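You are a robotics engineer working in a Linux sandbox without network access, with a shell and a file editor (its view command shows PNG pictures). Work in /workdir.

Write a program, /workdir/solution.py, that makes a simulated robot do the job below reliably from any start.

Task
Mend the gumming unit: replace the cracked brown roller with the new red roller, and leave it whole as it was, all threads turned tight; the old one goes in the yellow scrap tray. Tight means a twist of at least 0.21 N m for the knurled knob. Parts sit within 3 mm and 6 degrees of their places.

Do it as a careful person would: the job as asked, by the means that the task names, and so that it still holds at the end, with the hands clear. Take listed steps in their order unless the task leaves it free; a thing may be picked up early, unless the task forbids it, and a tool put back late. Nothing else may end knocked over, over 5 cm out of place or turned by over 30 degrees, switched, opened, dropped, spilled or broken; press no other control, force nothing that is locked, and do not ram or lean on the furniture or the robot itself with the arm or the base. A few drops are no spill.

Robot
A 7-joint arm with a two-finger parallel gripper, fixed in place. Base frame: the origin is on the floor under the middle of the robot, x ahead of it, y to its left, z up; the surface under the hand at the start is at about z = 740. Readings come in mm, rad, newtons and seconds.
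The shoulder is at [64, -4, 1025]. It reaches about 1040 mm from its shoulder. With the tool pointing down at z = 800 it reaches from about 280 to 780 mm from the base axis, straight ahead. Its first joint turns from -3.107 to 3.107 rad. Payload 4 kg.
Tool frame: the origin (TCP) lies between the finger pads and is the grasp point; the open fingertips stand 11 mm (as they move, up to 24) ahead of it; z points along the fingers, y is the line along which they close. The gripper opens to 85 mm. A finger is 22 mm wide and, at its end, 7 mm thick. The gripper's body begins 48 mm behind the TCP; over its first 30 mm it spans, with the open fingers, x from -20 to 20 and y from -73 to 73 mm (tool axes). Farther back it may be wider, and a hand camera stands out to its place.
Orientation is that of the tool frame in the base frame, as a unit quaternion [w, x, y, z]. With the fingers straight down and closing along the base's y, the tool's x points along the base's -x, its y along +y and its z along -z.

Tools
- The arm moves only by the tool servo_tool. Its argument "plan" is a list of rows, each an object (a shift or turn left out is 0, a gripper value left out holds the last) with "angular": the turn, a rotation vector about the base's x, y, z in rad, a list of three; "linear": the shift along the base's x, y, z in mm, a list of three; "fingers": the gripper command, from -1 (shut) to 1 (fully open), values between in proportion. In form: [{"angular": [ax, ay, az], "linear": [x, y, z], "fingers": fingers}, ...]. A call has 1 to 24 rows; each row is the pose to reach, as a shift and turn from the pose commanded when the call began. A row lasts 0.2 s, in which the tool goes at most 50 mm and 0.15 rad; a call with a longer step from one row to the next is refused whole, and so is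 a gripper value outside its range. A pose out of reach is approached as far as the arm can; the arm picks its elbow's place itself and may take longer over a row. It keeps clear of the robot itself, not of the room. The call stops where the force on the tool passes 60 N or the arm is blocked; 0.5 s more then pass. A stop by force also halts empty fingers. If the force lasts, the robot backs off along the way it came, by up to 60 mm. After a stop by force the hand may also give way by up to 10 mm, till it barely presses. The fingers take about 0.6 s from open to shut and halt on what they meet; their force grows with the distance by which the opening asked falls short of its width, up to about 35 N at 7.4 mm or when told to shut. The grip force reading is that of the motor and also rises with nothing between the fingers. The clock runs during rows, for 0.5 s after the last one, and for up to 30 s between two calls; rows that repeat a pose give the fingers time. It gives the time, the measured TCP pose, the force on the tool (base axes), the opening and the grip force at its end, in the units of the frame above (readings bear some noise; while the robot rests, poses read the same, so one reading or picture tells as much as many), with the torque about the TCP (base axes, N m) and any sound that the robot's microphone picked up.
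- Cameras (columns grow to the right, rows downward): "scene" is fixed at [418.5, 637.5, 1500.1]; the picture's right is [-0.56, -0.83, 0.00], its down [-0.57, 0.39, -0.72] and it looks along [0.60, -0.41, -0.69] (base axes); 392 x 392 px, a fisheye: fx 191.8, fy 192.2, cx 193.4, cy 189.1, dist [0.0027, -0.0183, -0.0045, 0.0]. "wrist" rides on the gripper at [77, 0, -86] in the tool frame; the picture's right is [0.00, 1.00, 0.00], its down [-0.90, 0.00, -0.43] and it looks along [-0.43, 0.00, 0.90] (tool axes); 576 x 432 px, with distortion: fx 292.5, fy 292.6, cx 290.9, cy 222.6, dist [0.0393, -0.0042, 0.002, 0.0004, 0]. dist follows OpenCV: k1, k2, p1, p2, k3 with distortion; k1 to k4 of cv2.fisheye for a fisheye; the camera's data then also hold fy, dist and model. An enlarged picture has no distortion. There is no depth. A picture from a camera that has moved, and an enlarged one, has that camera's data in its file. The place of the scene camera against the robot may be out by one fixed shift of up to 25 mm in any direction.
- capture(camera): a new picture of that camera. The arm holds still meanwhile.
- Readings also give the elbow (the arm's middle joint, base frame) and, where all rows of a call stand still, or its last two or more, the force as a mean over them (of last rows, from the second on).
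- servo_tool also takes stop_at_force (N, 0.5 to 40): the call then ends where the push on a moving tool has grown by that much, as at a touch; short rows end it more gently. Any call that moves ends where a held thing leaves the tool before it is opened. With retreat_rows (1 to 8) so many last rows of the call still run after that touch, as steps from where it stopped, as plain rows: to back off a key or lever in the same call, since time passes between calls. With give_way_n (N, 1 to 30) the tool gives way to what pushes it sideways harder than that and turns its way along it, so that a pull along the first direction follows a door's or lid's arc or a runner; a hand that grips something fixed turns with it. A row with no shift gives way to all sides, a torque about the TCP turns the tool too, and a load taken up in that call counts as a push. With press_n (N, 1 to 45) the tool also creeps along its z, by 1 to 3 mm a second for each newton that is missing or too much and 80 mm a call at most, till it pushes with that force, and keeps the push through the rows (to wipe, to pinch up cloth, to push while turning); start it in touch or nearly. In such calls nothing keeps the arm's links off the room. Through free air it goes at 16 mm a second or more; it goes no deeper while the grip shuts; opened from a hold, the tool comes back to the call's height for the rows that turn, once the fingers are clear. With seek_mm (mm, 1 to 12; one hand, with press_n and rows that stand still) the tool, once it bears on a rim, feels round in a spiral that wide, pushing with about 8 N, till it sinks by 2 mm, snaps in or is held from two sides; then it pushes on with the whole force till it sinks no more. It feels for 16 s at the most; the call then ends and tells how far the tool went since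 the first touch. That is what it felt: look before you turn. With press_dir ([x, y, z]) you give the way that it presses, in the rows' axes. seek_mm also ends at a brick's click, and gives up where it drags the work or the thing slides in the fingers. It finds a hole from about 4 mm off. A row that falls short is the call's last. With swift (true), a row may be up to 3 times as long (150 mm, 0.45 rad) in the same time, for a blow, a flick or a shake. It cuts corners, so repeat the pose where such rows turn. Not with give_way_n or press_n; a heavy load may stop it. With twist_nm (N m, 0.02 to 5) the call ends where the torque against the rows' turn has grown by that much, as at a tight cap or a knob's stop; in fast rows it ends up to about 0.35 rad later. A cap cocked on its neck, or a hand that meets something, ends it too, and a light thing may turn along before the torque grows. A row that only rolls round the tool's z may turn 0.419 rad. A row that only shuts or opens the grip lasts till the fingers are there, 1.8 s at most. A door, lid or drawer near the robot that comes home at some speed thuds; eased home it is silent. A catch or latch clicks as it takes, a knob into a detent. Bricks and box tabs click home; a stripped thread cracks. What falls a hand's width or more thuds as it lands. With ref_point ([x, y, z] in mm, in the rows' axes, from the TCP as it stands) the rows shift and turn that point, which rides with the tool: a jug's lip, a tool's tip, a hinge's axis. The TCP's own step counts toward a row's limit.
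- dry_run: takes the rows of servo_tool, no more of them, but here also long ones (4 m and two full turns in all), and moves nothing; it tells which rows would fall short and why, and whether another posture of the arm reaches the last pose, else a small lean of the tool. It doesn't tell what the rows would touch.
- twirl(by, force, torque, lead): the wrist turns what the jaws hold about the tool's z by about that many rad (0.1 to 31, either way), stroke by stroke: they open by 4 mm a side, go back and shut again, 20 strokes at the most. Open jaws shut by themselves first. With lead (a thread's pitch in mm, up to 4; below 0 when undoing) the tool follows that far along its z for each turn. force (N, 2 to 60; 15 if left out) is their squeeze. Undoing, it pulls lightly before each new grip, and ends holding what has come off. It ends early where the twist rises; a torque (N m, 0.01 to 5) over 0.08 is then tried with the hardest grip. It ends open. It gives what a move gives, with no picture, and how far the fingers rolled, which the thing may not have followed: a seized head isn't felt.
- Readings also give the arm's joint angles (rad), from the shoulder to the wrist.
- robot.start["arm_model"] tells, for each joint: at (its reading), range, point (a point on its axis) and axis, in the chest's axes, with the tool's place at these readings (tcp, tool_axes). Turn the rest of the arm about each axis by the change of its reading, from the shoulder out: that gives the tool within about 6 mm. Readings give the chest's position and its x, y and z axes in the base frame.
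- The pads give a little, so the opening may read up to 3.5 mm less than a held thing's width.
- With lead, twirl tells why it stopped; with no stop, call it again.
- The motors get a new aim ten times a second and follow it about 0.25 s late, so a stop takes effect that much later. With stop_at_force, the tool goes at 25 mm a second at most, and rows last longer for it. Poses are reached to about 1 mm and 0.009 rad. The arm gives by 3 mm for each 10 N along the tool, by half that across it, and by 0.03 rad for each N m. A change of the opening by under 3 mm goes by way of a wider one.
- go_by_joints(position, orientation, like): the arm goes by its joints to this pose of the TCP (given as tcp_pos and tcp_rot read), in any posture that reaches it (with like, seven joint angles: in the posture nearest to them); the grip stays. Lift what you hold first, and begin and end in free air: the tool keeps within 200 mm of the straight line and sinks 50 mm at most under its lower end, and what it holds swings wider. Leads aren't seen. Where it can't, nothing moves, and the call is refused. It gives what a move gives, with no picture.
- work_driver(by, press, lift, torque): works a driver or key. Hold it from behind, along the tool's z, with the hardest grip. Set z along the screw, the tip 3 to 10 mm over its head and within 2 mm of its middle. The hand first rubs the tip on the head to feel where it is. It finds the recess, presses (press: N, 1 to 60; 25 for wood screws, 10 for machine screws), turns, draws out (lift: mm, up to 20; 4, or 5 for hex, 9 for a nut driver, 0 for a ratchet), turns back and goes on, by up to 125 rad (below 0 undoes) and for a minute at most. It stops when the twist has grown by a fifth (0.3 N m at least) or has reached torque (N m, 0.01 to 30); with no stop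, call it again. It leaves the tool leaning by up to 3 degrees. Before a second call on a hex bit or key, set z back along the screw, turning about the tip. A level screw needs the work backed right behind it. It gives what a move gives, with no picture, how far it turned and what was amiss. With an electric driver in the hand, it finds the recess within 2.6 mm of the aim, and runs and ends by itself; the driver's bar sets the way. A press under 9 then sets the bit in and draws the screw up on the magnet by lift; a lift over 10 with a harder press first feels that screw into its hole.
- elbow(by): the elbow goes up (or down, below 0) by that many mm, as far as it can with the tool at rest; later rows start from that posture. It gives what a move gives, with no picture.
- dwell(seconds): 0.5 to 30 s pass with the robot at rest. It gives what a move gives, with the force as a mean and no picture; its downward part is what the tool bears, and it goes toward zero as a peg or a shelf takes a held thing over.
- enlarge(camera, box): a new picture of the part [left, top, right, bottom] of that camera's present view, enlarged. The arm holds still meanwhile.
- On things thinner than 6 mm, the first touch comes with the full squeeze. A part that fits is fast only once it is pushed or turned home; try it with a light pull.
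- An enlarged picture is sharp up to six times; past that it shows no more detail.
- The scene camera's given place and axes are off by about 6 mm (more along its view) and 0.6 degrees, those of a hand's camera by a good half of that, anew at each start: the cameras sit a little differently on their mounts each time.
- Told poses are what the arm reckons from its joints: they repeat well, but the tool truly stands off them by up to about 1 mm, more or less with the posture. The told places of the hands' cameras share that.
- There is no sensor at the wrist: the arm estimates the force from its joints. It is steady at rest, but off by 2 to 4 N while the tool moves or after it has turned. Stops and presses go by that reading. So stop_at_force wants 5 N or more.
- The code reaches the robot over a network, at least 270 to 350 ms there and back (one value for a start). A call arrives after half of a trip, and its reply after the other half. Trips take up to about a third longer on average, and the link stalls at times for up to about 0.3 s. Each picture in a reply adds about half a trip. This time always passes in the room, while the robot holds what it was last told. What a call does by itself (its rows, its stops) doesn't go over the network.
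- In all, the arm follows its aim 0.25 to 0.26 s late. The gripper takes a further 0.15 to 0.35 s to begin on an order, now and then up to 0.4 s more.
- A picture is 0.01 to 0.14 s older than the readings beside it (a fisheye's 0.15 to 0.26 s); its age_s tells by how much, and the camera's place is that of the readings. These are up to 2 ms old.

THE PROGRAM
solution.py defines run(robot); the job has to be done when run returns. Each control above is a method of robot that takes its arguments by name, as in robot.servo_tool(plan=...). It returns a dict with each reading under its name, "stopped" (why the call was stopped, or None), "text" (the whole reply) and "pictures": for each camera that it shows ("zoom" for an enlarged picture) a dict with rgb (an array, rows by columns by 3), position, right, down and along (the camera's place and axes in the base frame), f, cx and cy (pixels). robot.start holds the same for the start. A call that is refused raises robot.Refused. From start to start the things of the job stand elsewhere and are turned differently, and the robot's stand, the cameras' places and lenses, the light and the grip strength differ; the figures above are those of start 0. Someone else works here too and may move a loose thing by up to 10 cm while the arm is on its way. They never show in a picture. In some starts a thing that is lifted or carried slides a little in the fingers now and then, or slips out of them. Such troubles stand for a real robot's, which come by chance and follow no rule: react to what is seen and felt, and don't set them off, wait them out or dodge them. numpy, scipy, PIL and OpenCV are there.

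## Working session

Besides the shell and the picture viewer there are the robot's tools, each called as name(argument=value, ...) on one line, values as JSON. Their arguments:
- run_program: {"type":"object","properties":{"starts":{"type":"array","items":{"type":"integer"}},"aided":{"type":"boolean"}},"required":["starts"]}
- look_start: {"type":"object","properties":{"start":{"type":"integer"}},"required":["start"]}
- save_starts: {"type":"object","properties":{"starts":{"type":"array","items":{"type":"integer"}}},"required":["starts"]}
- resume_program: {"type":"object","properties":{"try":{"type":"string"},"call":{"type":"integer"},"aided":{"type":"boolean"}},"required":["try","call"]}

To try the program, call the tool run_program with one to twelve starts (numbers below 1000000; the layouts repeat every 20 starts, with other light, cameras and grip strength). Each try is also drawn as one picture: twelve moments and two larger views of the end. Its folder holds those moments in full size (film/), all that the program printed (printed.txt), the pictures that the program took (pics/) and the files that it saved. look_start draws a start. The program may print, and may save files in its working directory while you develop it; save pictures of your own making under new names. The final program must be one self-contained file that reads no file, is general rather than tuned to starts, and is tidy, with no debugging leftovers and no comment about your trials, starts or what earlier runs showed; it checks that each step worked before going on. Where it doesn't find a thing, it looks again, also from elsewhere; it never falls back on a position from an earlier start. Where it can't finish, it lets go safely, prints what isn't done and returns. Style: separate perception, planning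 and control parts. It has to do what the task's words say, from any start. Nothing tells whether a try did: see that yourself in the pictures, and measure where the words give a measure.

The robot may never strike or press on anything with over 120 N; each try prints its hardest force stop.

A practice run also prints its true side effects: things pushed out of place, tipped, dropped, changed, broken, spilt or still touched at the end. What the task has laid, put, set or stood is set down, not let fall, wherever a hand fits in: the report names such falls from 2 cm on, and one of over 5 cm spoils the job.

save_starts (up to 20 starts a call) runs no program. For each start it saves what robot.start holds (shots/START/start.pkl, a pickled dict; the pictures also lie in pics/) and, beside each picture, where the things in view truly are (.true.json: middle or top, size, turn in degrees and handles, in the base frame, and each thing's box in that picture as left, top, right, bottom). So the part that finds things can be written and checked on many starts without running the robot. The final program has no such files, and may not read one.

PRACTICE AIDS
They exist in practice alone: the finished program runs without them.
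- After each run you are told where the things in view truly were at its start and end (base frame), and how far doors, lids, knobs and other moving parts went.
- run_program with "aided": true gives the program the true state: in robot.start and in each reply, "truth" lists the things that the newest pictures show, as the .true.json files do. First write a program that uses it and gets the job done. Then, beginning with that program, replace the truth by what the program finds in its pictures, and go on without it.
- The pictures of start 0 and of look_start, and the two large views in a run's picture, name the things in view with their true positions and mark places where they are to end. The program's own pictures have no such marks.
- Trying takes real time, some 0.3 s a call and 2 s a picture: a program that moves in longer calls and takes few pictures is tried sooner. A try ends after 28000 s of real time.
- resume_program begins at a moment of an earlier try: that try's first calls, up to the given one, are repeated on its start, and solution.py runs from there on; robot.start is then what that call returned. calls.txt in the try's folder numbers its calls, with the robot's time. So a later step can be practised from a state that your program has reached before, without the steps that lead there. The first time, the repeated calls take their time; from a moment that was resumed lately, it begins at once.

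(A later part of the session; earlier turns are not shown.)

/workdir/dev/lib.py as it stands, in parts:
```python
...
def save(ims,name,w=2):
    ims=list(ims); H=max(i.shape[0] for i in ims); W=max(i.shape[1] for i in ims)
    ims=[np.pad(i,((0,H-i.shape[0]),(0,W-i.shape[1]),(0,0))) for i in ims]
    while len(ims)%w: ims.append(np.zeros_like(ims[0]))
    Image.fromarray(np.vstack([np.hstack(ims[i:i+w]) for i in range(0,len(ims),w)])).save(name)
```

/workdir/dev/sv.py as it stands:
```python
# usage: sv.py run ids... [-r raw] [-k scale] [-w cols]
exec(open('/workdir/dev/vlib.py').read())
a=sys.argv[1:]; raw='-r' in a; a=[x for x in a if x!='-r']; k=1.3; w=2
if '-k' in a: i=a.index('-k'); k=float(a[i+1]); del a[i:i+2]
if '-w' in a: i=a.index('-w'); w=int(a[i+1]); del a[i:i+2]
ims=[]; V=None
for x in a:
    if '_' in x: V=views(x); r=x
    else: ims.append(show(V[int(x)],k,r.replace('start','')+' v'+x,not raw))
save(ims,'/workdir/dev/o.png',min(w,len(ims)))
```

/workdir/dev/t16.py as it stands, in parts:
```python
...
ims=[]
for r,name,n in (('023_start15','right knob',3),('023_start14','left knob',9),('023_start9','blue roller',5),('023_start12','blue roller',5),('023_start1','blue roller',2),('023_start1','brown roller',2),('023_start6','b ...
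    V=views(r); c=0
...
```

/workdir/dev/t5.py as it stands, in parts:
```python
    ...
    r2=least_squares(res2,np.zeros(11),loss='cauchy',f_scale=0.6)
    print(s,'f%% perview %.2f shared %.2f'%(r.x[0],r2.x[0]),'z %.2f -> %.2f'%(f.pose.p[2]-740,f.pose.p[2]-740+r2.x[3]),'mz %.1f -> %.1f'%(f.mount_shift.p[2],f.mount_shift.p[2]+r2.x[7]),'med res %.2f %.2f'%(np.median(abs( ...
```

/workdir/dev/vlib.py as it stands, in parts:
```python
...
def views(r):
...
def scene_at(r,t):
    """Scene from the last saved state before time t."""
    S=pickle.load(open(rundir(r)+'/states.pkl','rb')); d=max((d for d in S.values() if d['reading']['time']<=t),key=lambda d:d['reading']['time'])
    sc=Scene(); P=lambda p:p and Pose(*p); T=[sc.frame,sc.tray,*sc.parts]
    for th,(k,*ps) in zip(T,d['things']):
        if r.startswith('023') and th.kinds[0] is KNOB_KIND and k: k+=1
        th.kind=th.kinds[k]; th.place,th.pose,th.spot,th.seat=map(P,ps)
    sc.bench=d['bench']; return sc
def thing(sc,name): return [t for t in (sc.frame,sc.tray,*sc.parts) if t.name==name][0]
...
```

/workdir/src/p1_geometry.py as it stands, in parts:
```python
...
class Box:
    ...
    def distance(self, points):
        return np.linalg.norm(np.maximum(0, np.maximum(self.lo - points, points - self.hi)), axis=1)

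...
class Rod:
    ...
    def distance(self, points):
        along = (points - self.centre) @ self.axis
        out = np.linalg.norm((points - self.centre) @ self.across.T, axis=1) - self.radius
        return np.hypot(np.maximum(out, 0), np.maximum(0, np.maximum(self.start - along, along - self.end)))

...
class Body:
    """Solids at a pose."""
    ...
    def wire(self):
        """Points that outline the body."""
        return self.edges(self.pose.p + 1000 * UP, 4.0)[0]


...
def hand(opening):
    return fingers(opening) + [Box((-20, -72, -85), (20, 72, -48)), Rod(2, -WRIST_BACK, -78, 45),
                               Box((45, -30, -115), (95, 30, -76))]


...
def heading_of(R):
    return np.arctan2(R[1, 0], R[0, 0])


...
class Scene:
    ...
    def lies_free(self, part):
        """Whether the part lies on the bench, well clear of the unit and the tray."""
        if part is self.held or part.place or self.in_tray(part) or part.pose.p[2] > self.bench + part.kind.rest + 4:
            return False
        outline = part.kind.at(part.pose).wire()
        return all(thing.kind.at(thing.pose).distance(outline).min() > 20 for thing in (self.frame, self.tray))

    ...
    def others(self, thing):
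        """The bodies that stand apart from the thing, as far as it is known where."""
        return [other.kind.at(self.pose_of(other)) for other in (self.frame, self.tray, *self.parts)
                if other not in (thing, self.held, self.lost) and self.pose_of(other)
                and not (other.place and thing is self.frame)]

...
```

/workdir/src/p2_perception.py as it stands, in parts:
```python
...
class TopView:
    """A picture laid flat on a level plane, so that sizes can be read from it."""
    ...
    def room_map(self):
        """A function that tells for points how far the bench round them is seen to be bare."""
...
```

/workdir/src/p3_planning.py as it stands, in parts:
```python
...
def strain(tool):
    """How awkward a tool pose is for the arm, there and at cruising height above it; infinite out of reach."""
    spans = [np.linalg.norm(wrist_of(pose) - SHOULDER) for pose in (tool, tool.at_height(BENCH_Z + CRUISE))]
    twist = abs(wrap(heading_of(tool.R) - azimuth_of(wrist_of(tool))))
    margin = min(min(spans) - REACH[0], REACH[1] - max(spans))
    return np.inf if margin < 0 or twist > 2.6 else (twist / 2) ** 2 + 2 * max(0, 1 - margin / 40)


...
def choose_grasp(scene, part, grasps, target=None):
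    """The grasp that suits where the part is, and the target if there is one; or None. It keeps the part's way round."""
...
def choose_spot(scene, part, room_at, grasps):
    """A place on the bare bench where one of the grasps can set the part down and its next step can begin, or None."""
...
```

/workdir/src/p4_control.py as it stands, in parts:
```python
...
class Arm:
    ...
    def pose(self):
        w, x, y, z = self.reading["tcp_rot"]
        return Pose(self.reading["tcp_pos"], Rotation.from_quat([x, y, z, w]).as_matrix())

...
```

```bash
cd /workdir/dev; grep "INSPECTED" ../runs/025_start20/log.txt | cut -c1-200; cat > t17.py <<'E'
from vlib import *
r='025_start20'; V=views(r); sc=scene_at(r,260); part=thing(sc,'left knob'); v=V[-1]
tv=TopView(v,sc.bench); room=tv.room_map()
print(part.kinds.index(part.kind),part.pose.p,part.pose.yaw,sc.lies_free(part),[ (t.name,t.spot and t.spot.p) for t in sc.parts])
for g in part.kind.grasps:
    tool=part.pose@g.pose; body=Body(hand(g.opening),tool)
    print('grasp %.2f'%heading_of(tool.R),'%.2f %.2f'%(g.cost,strain(tool)),['%.1f'%min(o.distance(body.wire()).min(),body.distance(o.wire()).min()) for o in sc.others(part)])
g=choose_grasp(sc,part,part.kind.grasps); print(g, g and choose_spot(sc,part,room,[g]))
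i=[k for k,w in enumerate(V) if w.fits and w.fits[0]['name']=='KNOB'][-1]
save([v.raw,V[i].raw,V[i-1].raw],'o.png',3)
E
python3 t17.py; grep -n "TROUBLE in \(lift\|make\|roll\|pull\)\|INSPECTED\|INJECT\|MAKE_ROOM\|ROLL_CL\|PULL_CL" ../runs/025_start38/log.txt | cut -c1-200
```

```text
  52.3 INSPECTED True red roller kind 0  (array([414.28, -92.98, 758.06]), 101, np.float64(0.0)) true ([413.0, -92.0, 758.0], -79.0, 0) v8
 202.5 INSPECTED True left knob kind 0  (array([539.96, 108.74, 740.06]), 62, np.float64(0.0)) true ([539.0, 110.0, 749.0], 90.0, 0) v15
0 [539.96 108.74 740.06] 1.0866445212514895 False [('brown roller', None), ('red roller', None), ('blue roller', array([461.79, 109.45, 758.06])), ('left keeper', array([371.74,  99.89, 740.06])), ('right keeper', array([ 350.49, -160.02,  740.06])), ('left knob', array([531.98, 149.11, 740.06])), ('right knob', array([ 480.15, -230.64,  740.06]))]
grasp 1.09 0.00 0.19 ['0.0', '84.8', '1.6', '135.0', '0.0', '0.0', '195.6', '193.3']
grasp 1.09 2.45 0.28 ['0.0', '115.4', '0.0', '112.2', '0.0', '0.0', '164.5', '155.6']
grasp 1.09 2.45 0.13 ['0.0', '43.0', '15.6', '141.3', '14.6', '8.1', '217.1', '218.2']
grasp 1.87 0.00 0.68 ['0.0', '83.9', '32.8', '104.0', '22.7', '5.2', '201.7', '195.9']
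grasp 1.87 2.45 0.87 ['0.0', '121.3', '18.5', '96.2', '0.0', '0.0', '158.9', '147.5']
grasp 1.87 2.45 0.50 ['0.0', '41.4', '38.5', '115.5', '48.8', '32.6', '236.8', '230.9']
grasp 2.66 0.00 1.48 ['0.0', '81.1', '31.6', '106.9', '22.7', '0.0', '174.4', '169.9']
grasp 2.66 2.45 1.64 ['0.0', '94.2', '19.4', '120.9', '0.3', '0.0', '157.6', '151.6']
grasp 2.66 2.45 1.27 ['0.0', '68.4', '38.0', '92.9', '49.2', '23.3', '188.9', '187.2']
grasp -2.84 0.00 inf ['0.0', '79.6', '4.4', '102.4', '0.0', '0.0', '171.9', '166.2']
grasp -2.84 2.45 inf ['0.0', '70.3', '0.0', '146.6', '0.0', '0.0', '179.2', '175.2']
grasp -2.84 2.45 inf ['0.0', '89.1', '15.4', '59.5', '8.1', '0.0', '164.8', '161.4']
grasp -2.05 0.00 1.30 ['0.0', '105.0', '1.6', '102.9', '0.0', '0.0', '149.8', '145.6']
grasp -2.05 2.45 1.47 ['0.0', '82.5', '15.6', '141.3', '14.6', '8.1', '185.6', '177.8']
grasp -2.05 2.45 1.08 ['0.0', '115.4', '0.0', '62.9', '0.0', '0.0', '119.3', '117.1']
grasp -1.27 0.00 0.56 ['0.0', '110.1', '32.8', '104.0', '11.2', '3.2', '147.1', '141.6']
grasp -1.27 2.45 0.74 ['0.0', '87.8', '38.5', '115.5', '42.8', '24.5', '187.2', '180.0']
grasp -1.27 2.45 0.40 ['0.0', '121.3', '12.4', '96.2', '0.0', '0.0', '108.8', '102.6']
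grasp -0.48 0.00 0.12 ['0.0', '81.1', '31.6', '106.9', '11.8', '0.0', '174.4', '169.9']
grasp -0.48 2.45 0.20 ['0.0', '68.4', '38.0', '92.9', '41.6', '18.6', '188.9', '187.2']
grasp -0.48 2.45 0.08 ['0.0', '94.2', '19.4', '120.9', '0.0', '0.0', '157.6', '151.6']
grasp 0.30 0.00 0.00 ['0.0', '79.6', '4.4', '142.0', '0.0', '0.0', '171.9', '166.2']
grasp 0.30 2.45 0.00 ['0.0', '89.1', '15.4', '111.4', '8.1', '0.0', '164.8', '161.4']
grasp 0.30 2.45 0.00 ['0.0', '70.3', '0.0', '146.6', '0.0', '0.0', '179.2', '175.2']
None None
33:  55.4 INSPECTED True red roller kind 0  (array([ 512.68, -435.94,  763.15]), 34, np.float64(0.0)) true ([513.0, -436.0, 764.0], -146.0, 0) v8
156: 376.6 INJECT drop of left keeper row 3 of 6
180: 403.8 INSPECTED True left keeper kind 0  (array([462.31,  28.9 , 740.02]), 2, np.float64(0.0)) true ([463.0, 29.0, 747.0], -88.0, 0) v23
194: 418.9 INJECT drop of right keeper row 7 of 8
196: 423.7 TROUBLE in lift it slipped out of the fingers
220: 446.5 INSPECTED True right keeper kind 0 seat (array([ 629.36, -244.56,  826.72]), 1, np.float64(0.0)) true ([630.0, -245.0, 833.0], -89.0, 0) v29
300: 546.8 INJECT drop of brown roller row 1 of 18
302: 550.1 TROUBLE in lift it slipped out of the fingers
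323: 567.5 INSPECTED True brown roller kind 0 seat (array([ 629.3 , -138.05,  777.16]), 90, np.float64(0.0)) true ([630.0, -139.0, 778.0], -90.0, 52) v45
371: 630.9 INJECT drop of red roller row 1 of 2
373: 634.4 TROUBLE in lift it slipped out of the fingers
392: 653.3 INSPECTED True red roller kind 0  (array([ 492.95, -298.29,  758.02]), 4, np.float64(0.0)) true ([493.0, -299.0, 758.0], -176.0, 168) v56
403: 668.5 TROUBLE in lift the fingers met something on the way down
422: 689.9 TROUBLE in lift it slipped out of the fingers
440: 705.5 INSPECTED True red roller kind 0  (array([ 503.21, -312.94,  758.02]), 1, np.float64(0.0)) true ([503.0, -313.0, 758.0], -179.0, 101) v64
453: 723.6 TROUBLE in lift the fingers met something on the way down
472: 743.0 TROUBLE in lift the fingers met something on the way down
479: 746.5 MAKE_ROOM red roller
483: 749.2 TROUBLE in make_room there is no room for the hand
537: 815.9 INJECT drop of blue roller row 1 of 5
539: 819.9 TROUBLE in lift it slipped out of the fingers
557: 835.6 INSPECTED True blue roller kind 0  (array([ 488.53, -137.64,  758.02]), 89, np.float64(0.0)) true ([489.0, -138.0, 758.0], -91.0, 5) v79
578: 856.2 INJECT drop of blue roller row 1 of 5
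615: 898.0 INSPECTED True blue roller kind 0 seat (array([ 630.07, -139.49,  813.52]), 90, np.float64(0.0)) true ([630.0, -140.0, 814.0], -90.0, 12) v86
779:1059.0 INSPECTED True brown roller kind 0  (array([689.38, 201.71, 761.82]), 180, np.float64(0.0)) true ([690.0, 201.0, 762.0], 0.0, 51) v107
```

View /workdir/dev/o.png

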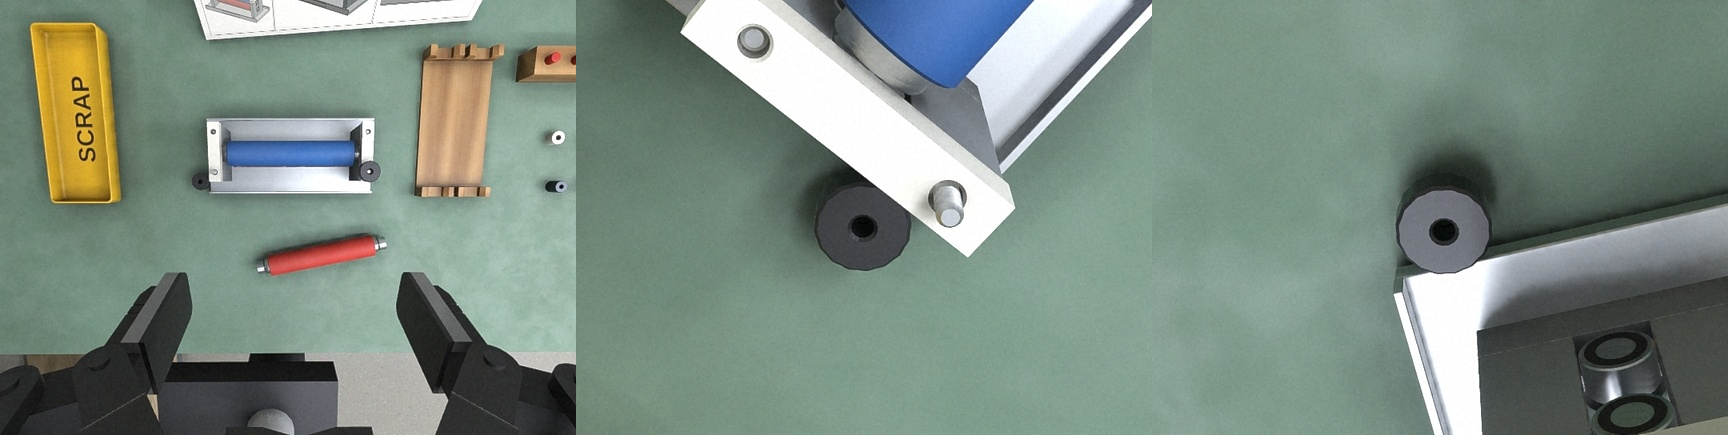

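```bash
cd /workdir/dev; sed -n '393,404p;441,500p' ../runs/025_start38/log.txt | grep -v "fit v.*FRAME" | cut -c1-215 | grep -v "ATTEMPT\|STATE\|TROUBLE in take"; python3 sv.py 025_start38 58 59 67 68 71 72 -r -k 0.9 -w 3
```

```text
 653.3 TAKE red roller
 659.0   > servo 17 [   9.6   72.1 -126. ] [-0.25 -0.23  1.76]  -> [493.4, -298.5, 905.2] F [-0.9, -0.4, 1.1] Mz 0.12 w 53.8 j3/7 -1.056 0.187 
 659.0   fit v58 ROLLER up1 sup 0.83 at [ 493.09 -298.3   757.53] yaw 0.072 d [ 0.14 -0.02 -0.49] r[0. 0. 1.] 
 660.8   > servo 1 [ 0.2  0.1 -0.1] [0. 0. 0.]  -> [493.4, -298.5, 905.3] F [-1.0, -0.4, 0.9] Mz 0.08 w 53.8 j3/7 -1.056 0.187 
 662.7   > servo 5 [  0.   0. -92.] [-0.  0.  0.]  -> [493.8, -297.6, 812.8] F [-1.1, -1.0, 0.2] Mz 0.07 w 53.8 j3/7 -0.895 0.075 
 662.7   fit v59 ROLLER up1 sup 0.80 at [ 493.01 -298.31  757.55] yaw 0.073 d [-0.08 -0.    0.02] r[0. 0. 0.] 
 662.7 LIFT red roller
 664.5   > servo 1 [-0.1 -0.2  0. ] [ 0. -0.  0.]  -> [493.0, -298.9, 813.2] F [-1.1, -0.2, 0.0] Mz 0.06 w 53.8 j3/7 -0.895 0.077 
 667.0   > servo 9 [  0.    0.  -44.4] [-0. -0. -0.] {'stop_at_force': 7} -> [493.9, -299.0, 787.7] F [0.0, 0.9, -0.9] Mz -0.02 w 53.8 j3/7 -0.836 0.054 ['stopped in row 8: TOUCH']
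 668.5   > servo 4 [  0.    0.  -19.2] [-0. -0. -0.] {'stop_at_force': 7} -> [494.2, -299.3, 787.3] F [-0.3, 0.2, 2.1] Mz -0.06 w 53.8 j3/7 -0.833 0.058 ['stopped in row 3: TOUCH']
 668.5 TROUBLE in lift the fingers met something on the way down
 705.5 TAKE red roller
 711.2   > servo 17 [  10.5   72.3 -125.6] [-0.25 -0.23  1.72]  -> [503.8, -312.4, 905.6] F [0.4, 1.2, 0.1] Mz -0.01 w 53.8 j3/7 -1.056 0.143 
 711.2   fit v66 ROLLER up1 sup 0.85 at [ 503.37 -312.88  757.57] yaw 0.022 d [ 0.17  0.05 -0.45] r[0. 0. 0.] 
 713.0   > servo 1 [ 0.2 -0.1 -0.2] [-0. -0. -0.]  -> [503.8, -312.4, 905.7] F [0.5, 1.2, 0.0] Mz -0.01 w 53.8 j3/7 -1.056 0.143 
 714.9   > servo 5 [  0.   0. -92.] [0. 0. 0.]  -> [504.2, -312.6, 813.3] F [0.8, 0.3, -0.5] Mz -0.07 w 53.8 j3/7 -0.904 0.049 
 714.9   fit v67 ROLLER up1 sup 0.78 at [ 503.4 -312.8  757.7] yaw 0.022 d [0.03 0.08 0.13] r[0. 0. 0.] 
 714.9 LIFT red roller
 716.5   > servo 1 [-0. -0.  0.] [-0. -0. -0.]  -> [504.3, -312.7, 813.5] F [0.9, 0.4, -0.7] Mz -0.16 w 53.8 j3/7 -0.904 0.049 
 719.0   > servo 9 [  0.    0.  -44.4] [-0.  0. -0.] {'stop_at_force': 7} -> [504.3, -314.0, 786.0] F [-1.4, 1.1, 0.7] Mz -0.07 w 53.8 j3/7 -0.843 0.026 ['stopped in row 8: TOUCH']
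 720.7   > servo 4 [  0.    0.  -17.4] [-0.  0. -0.] {'stop_at_force': 7} -> [504.0, -313.3, 779.6] F [-0.1, -0.8, -0.2] Mz 0.21 w 53.8 j3/7 -0.827 0.021 ['stopped in row 4: TOUCH']
 722.1   > servo 3 [  0.   0. -11.] [-0.  0.  0.] {'stop_at_force': 7} -> [504.3, -313.5, 777.2] F [-0.2, -0.1, 1.8] Mz -0.02 w 53.8 j3/7 -0.82 0.019 ['stopped in row 3: TOUCH']
 723.6   > servo 2 [ 0.   0.  -8.6] [-0.  0.  0.] {'stop_at_force': 7} -> [504.6, -313.5, 777.1] F [-0.3, 1.2, 1.0] Mz -0.02 w 53.8 j3/7 -0.817 0.021 ['stopped in row 2: TOUCH']
 723.6 TROUBLE in lift the fingers met something on the way down
 723.6 RECOVER
 725.3   > servo 2 [0. 0. 0.] [0. 0. 0.]  -> [504.0, -313.2, 776.8] F [0.7, 0.0, 0.1] Mz 0.04 w 65.9 j3/7 -0.817 0.021 
 727.1   > servo 5 [  0.    0.  127.9] [0. 0. 0.]  -> [503.8, -312.9, 905.3] F [1.2, 1.4, -1.5] Mz -0.02 w 65.9 j3/7 -1.031 0.159 
 727.1 TAKE red roller
 728.7   > servo 3 [-1.8 -0.   0. ] [ 0.   -0.13 -0.  ]  -> [502.3, -312.8, 904.5] F [-0.3, -0.4, -2.5] Mz -0.03 w 53.8 j3/7 -1.073 0.178 
 728.7   fit v68 ROLLER up1 sup 0.86 at [ 503.45 -304.14  757.43] yaw 0.022 d [ 0.24  8.66 -0.28] r[ 0.  0. -0.] 
 730.6   > servo 1 [0.  8.7 0.2] [-0.  0. -0.]  -> [502.0, -304.8, 904.9] F [0.0, -0.3, -1.1] Mz 0.03 w 53.8 j3/7 -1.068 0.159 
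 732.4   > servo 5 [  0.    0.  -92.1] [-0.  0. -0.]  -> [502.0, -304.0, 812.8] F [1.1, 0.0, -1.4] Mz -0.06 w 53.8 j3/7 -0.855 0.049 
 732.4   fit v69 ROLLER up1 sup 0.85 at [ 503.42 -304.13  757.52] yaw 0.023 d [-0.03  0.01  0.1 ] r[0. 0. 0.] 
 732.4 LIFT red roller
 734.3   > servo 1 [ 0.1 -0.   0. ] [-0.  0.  0.]  -> [502.0, -304.1, 812.9] F [0.9, 0.4, -1.4] Mz -0.08 w 53.8 j3/7 -0.855 0.049 
 736.9   > servo 9 [  0.    0.  -44.1] [0. 0. 0.] {'stop_at_force': 7} -> [502.8, -304.8, 783.0] F [-1.1, -0.3, 0.4] Mz 0.16 w 53.8 j3/7 -0.766 0.017 ['stopped in row 8: TOUCH']
 738.4   > servo 3 [  0.    0.  -14.3] [-0.  0. -0.] {'stop_at_force': 7} -> [502.1, -305.2, 780.4] F [0.3, -0.5, 0.0] Mz -0.04 w 53.8 j3/7 -0.75 0.012 ['stopped in row 3: TOUCH']
 740.0   > servo 3 [  0.    0.  -11.7] [-0.  0. -0.] {'stop_at_force': 7} -> [503.0, -304.6, 777.5] F [-0.3, 0.7, 0.2] Mz 0.0 w 53.8 j3/7 -0.74 0.009 ['stopped in row 3: TOUCH']
 741.4   > servo 2 [ 0.   0.  -8.8] [-0.  0. -0.] {'stop_at_force': 7} -> [501.8, -304.9, 774.2] F [-1.5, 1.0, 1.2] Mz 0.06 w 53.8 j3/7 -0.728 0.007 ['stopped in row 2: TOUCH']
 743.0   > servo 2 [ 0.   0.  -5.5] [-0.  0. -0.] {'stop_at_force': 7} -> [502.5, -305.2, 773.9] F [-0.1, 1.2, 0.7] Mz -0.09 w 53.8 j3/7 -0.726 0.009 ['stopped in row 2: TOUCH']
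 743.0 TROUBLE in lift the fingers met something on the way down
 743.0 RECOVER
 744.5   > servo 2 [0. 0. 0.] [0. 0. 0.]  -> [502.4, -303.7, 773.0] F [0.8, -0.3, -0.7] Mz 0.0 w 65.9 j3/7 -0.721 0.003 
 746.5   > servo 5 [  0.    0.  131.1] [ 0.  0. -0.]  -> [502.2, -304.5, 905.0] F [2.6, -1.0, -0.9] Mz -0.01 w 65.9 j3/7 -1.056 0.162 
 746.5 TAKE red roller
 746.5 MAKE_ROOM red roller
 746.5 SURVEY
 749.2   > servo 9 [ 42.2 164.7 250.3] [-0.    0.13 -0.02]  -> [544.1, -139.1, 1154.6] F [1.4, -0.6, -0.5] Mz -0.07 w 84.6 j3/7 -1.189 -0.047 
 749.2 TROUBLE in make_room there is no room for the hand
 749.2 RECOVER
 751.7   > servo 2 [0. 0. 0.] [0. 0. 0.]  -> [544.1, -139.3, 1154.4] F [1.5, -0.3, -0.5] Mz -0.04 w 84.6 j3/7 -1.187 -0.047 
 751.7 TAKE red roller
 754.4   > servo 9 [ -40.3 -164.7 -250. ] [ 0.   -0.    0.02]  -> [504.2, -304.2, 905.0] F [1.9, -0.9, -1.0] Mz -0.08 w 53.8 j3/7 -1.014 0.152 
 754.4   fit v71 ROLLER up1 sup 0.84 at [ 502.94 -295.77  757.53] yaw 0.023 d [-0.29  8.37  0.01] r[0. 0. 0.] 
 756.2   > servo 1 [-0.5  8.4  0. ] [-0. -0.  0.]  -> [503.3, -295.6, 904.6] F [3.0, -0.9, -1.2] Mz 0.09 w 53.8 j3/7 -1.028 0.12 
 758.0   > servo 5 [  0.    0.  -92.5] [ 0. -0. -0.]  -> [503.5, -295.8, 812.0] F [1.5, -0.3, -0.4] Mz -0.01 w 53.8 j3/7 -0.864 0.021 
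 758.0   fit v72 ROLLER up1 sup 0.78 at [ 503.06 -296.    757.76] yaw 0.023 d [ 0.12 -0.24  0.23] r[0. 0. 0.] 
 758.0 LIFT red roller
 759.8   > servo 1 [ 0.1 -0.2  0. ] [-0. -0.  0.]  -> [503.5, -295.8, 812.2] F [1.4, -0.2, -0.5] Mz -0.05 w 53.8 j3/7 -0.864 0.021 
 762.5   > servo 9 [  0.    0.  -43.6] [ 0. -0. -0.] {'stop_at_force': 7} -> [503.0, -296.1, 781.1] F [1.1, -0.1, -0.5] Mz -0.06 w 53.8 j3/7 -0.792 -0.01 ['stopped in row 9: TOUCH']
 764.0   > servo 3 [  0.    0.  -12.4] [ 0. -0. -0.] {'stop_at_force': 7} -> [503.6, -296.2, 778.2] F [-0.4, 0.5, -0.1] Mz -0.06 w 53.8 j3/7 -0.785 -0.012 ['stopped in row 3: TOUCH']
 765.6   > servo 2 [ 0.   0.  -9.5] [ 0. -0. -0.] {'stop_at_force': 7} -> [503.3, -296.6, 772.4] F [-0.8, -0.8, 0.4] Mz 0.13 w 53.8 j3/7 -0.763 -0.024 ['stopped in row 2: TOUCH']
 766.7   > servo 1 [ 0.   0.  -3.7] [ 0. -0. -0.] {'stop_at_force': 7} -> [504.1, -297.8, 771.7] F [-1.6, 0.0, 6.1] Mz -0.07 w 54.2 j3/7 -0.754 -0.033 
 768.5   > servo 2 [0. 0. 0.] [0. 0. 0.]  -> [504.7, -297.4, 772.5] F [0.1, -0.6, 6.3] Mz 0.03 w 35.9 j3/7 -0.763 -0.021 
```

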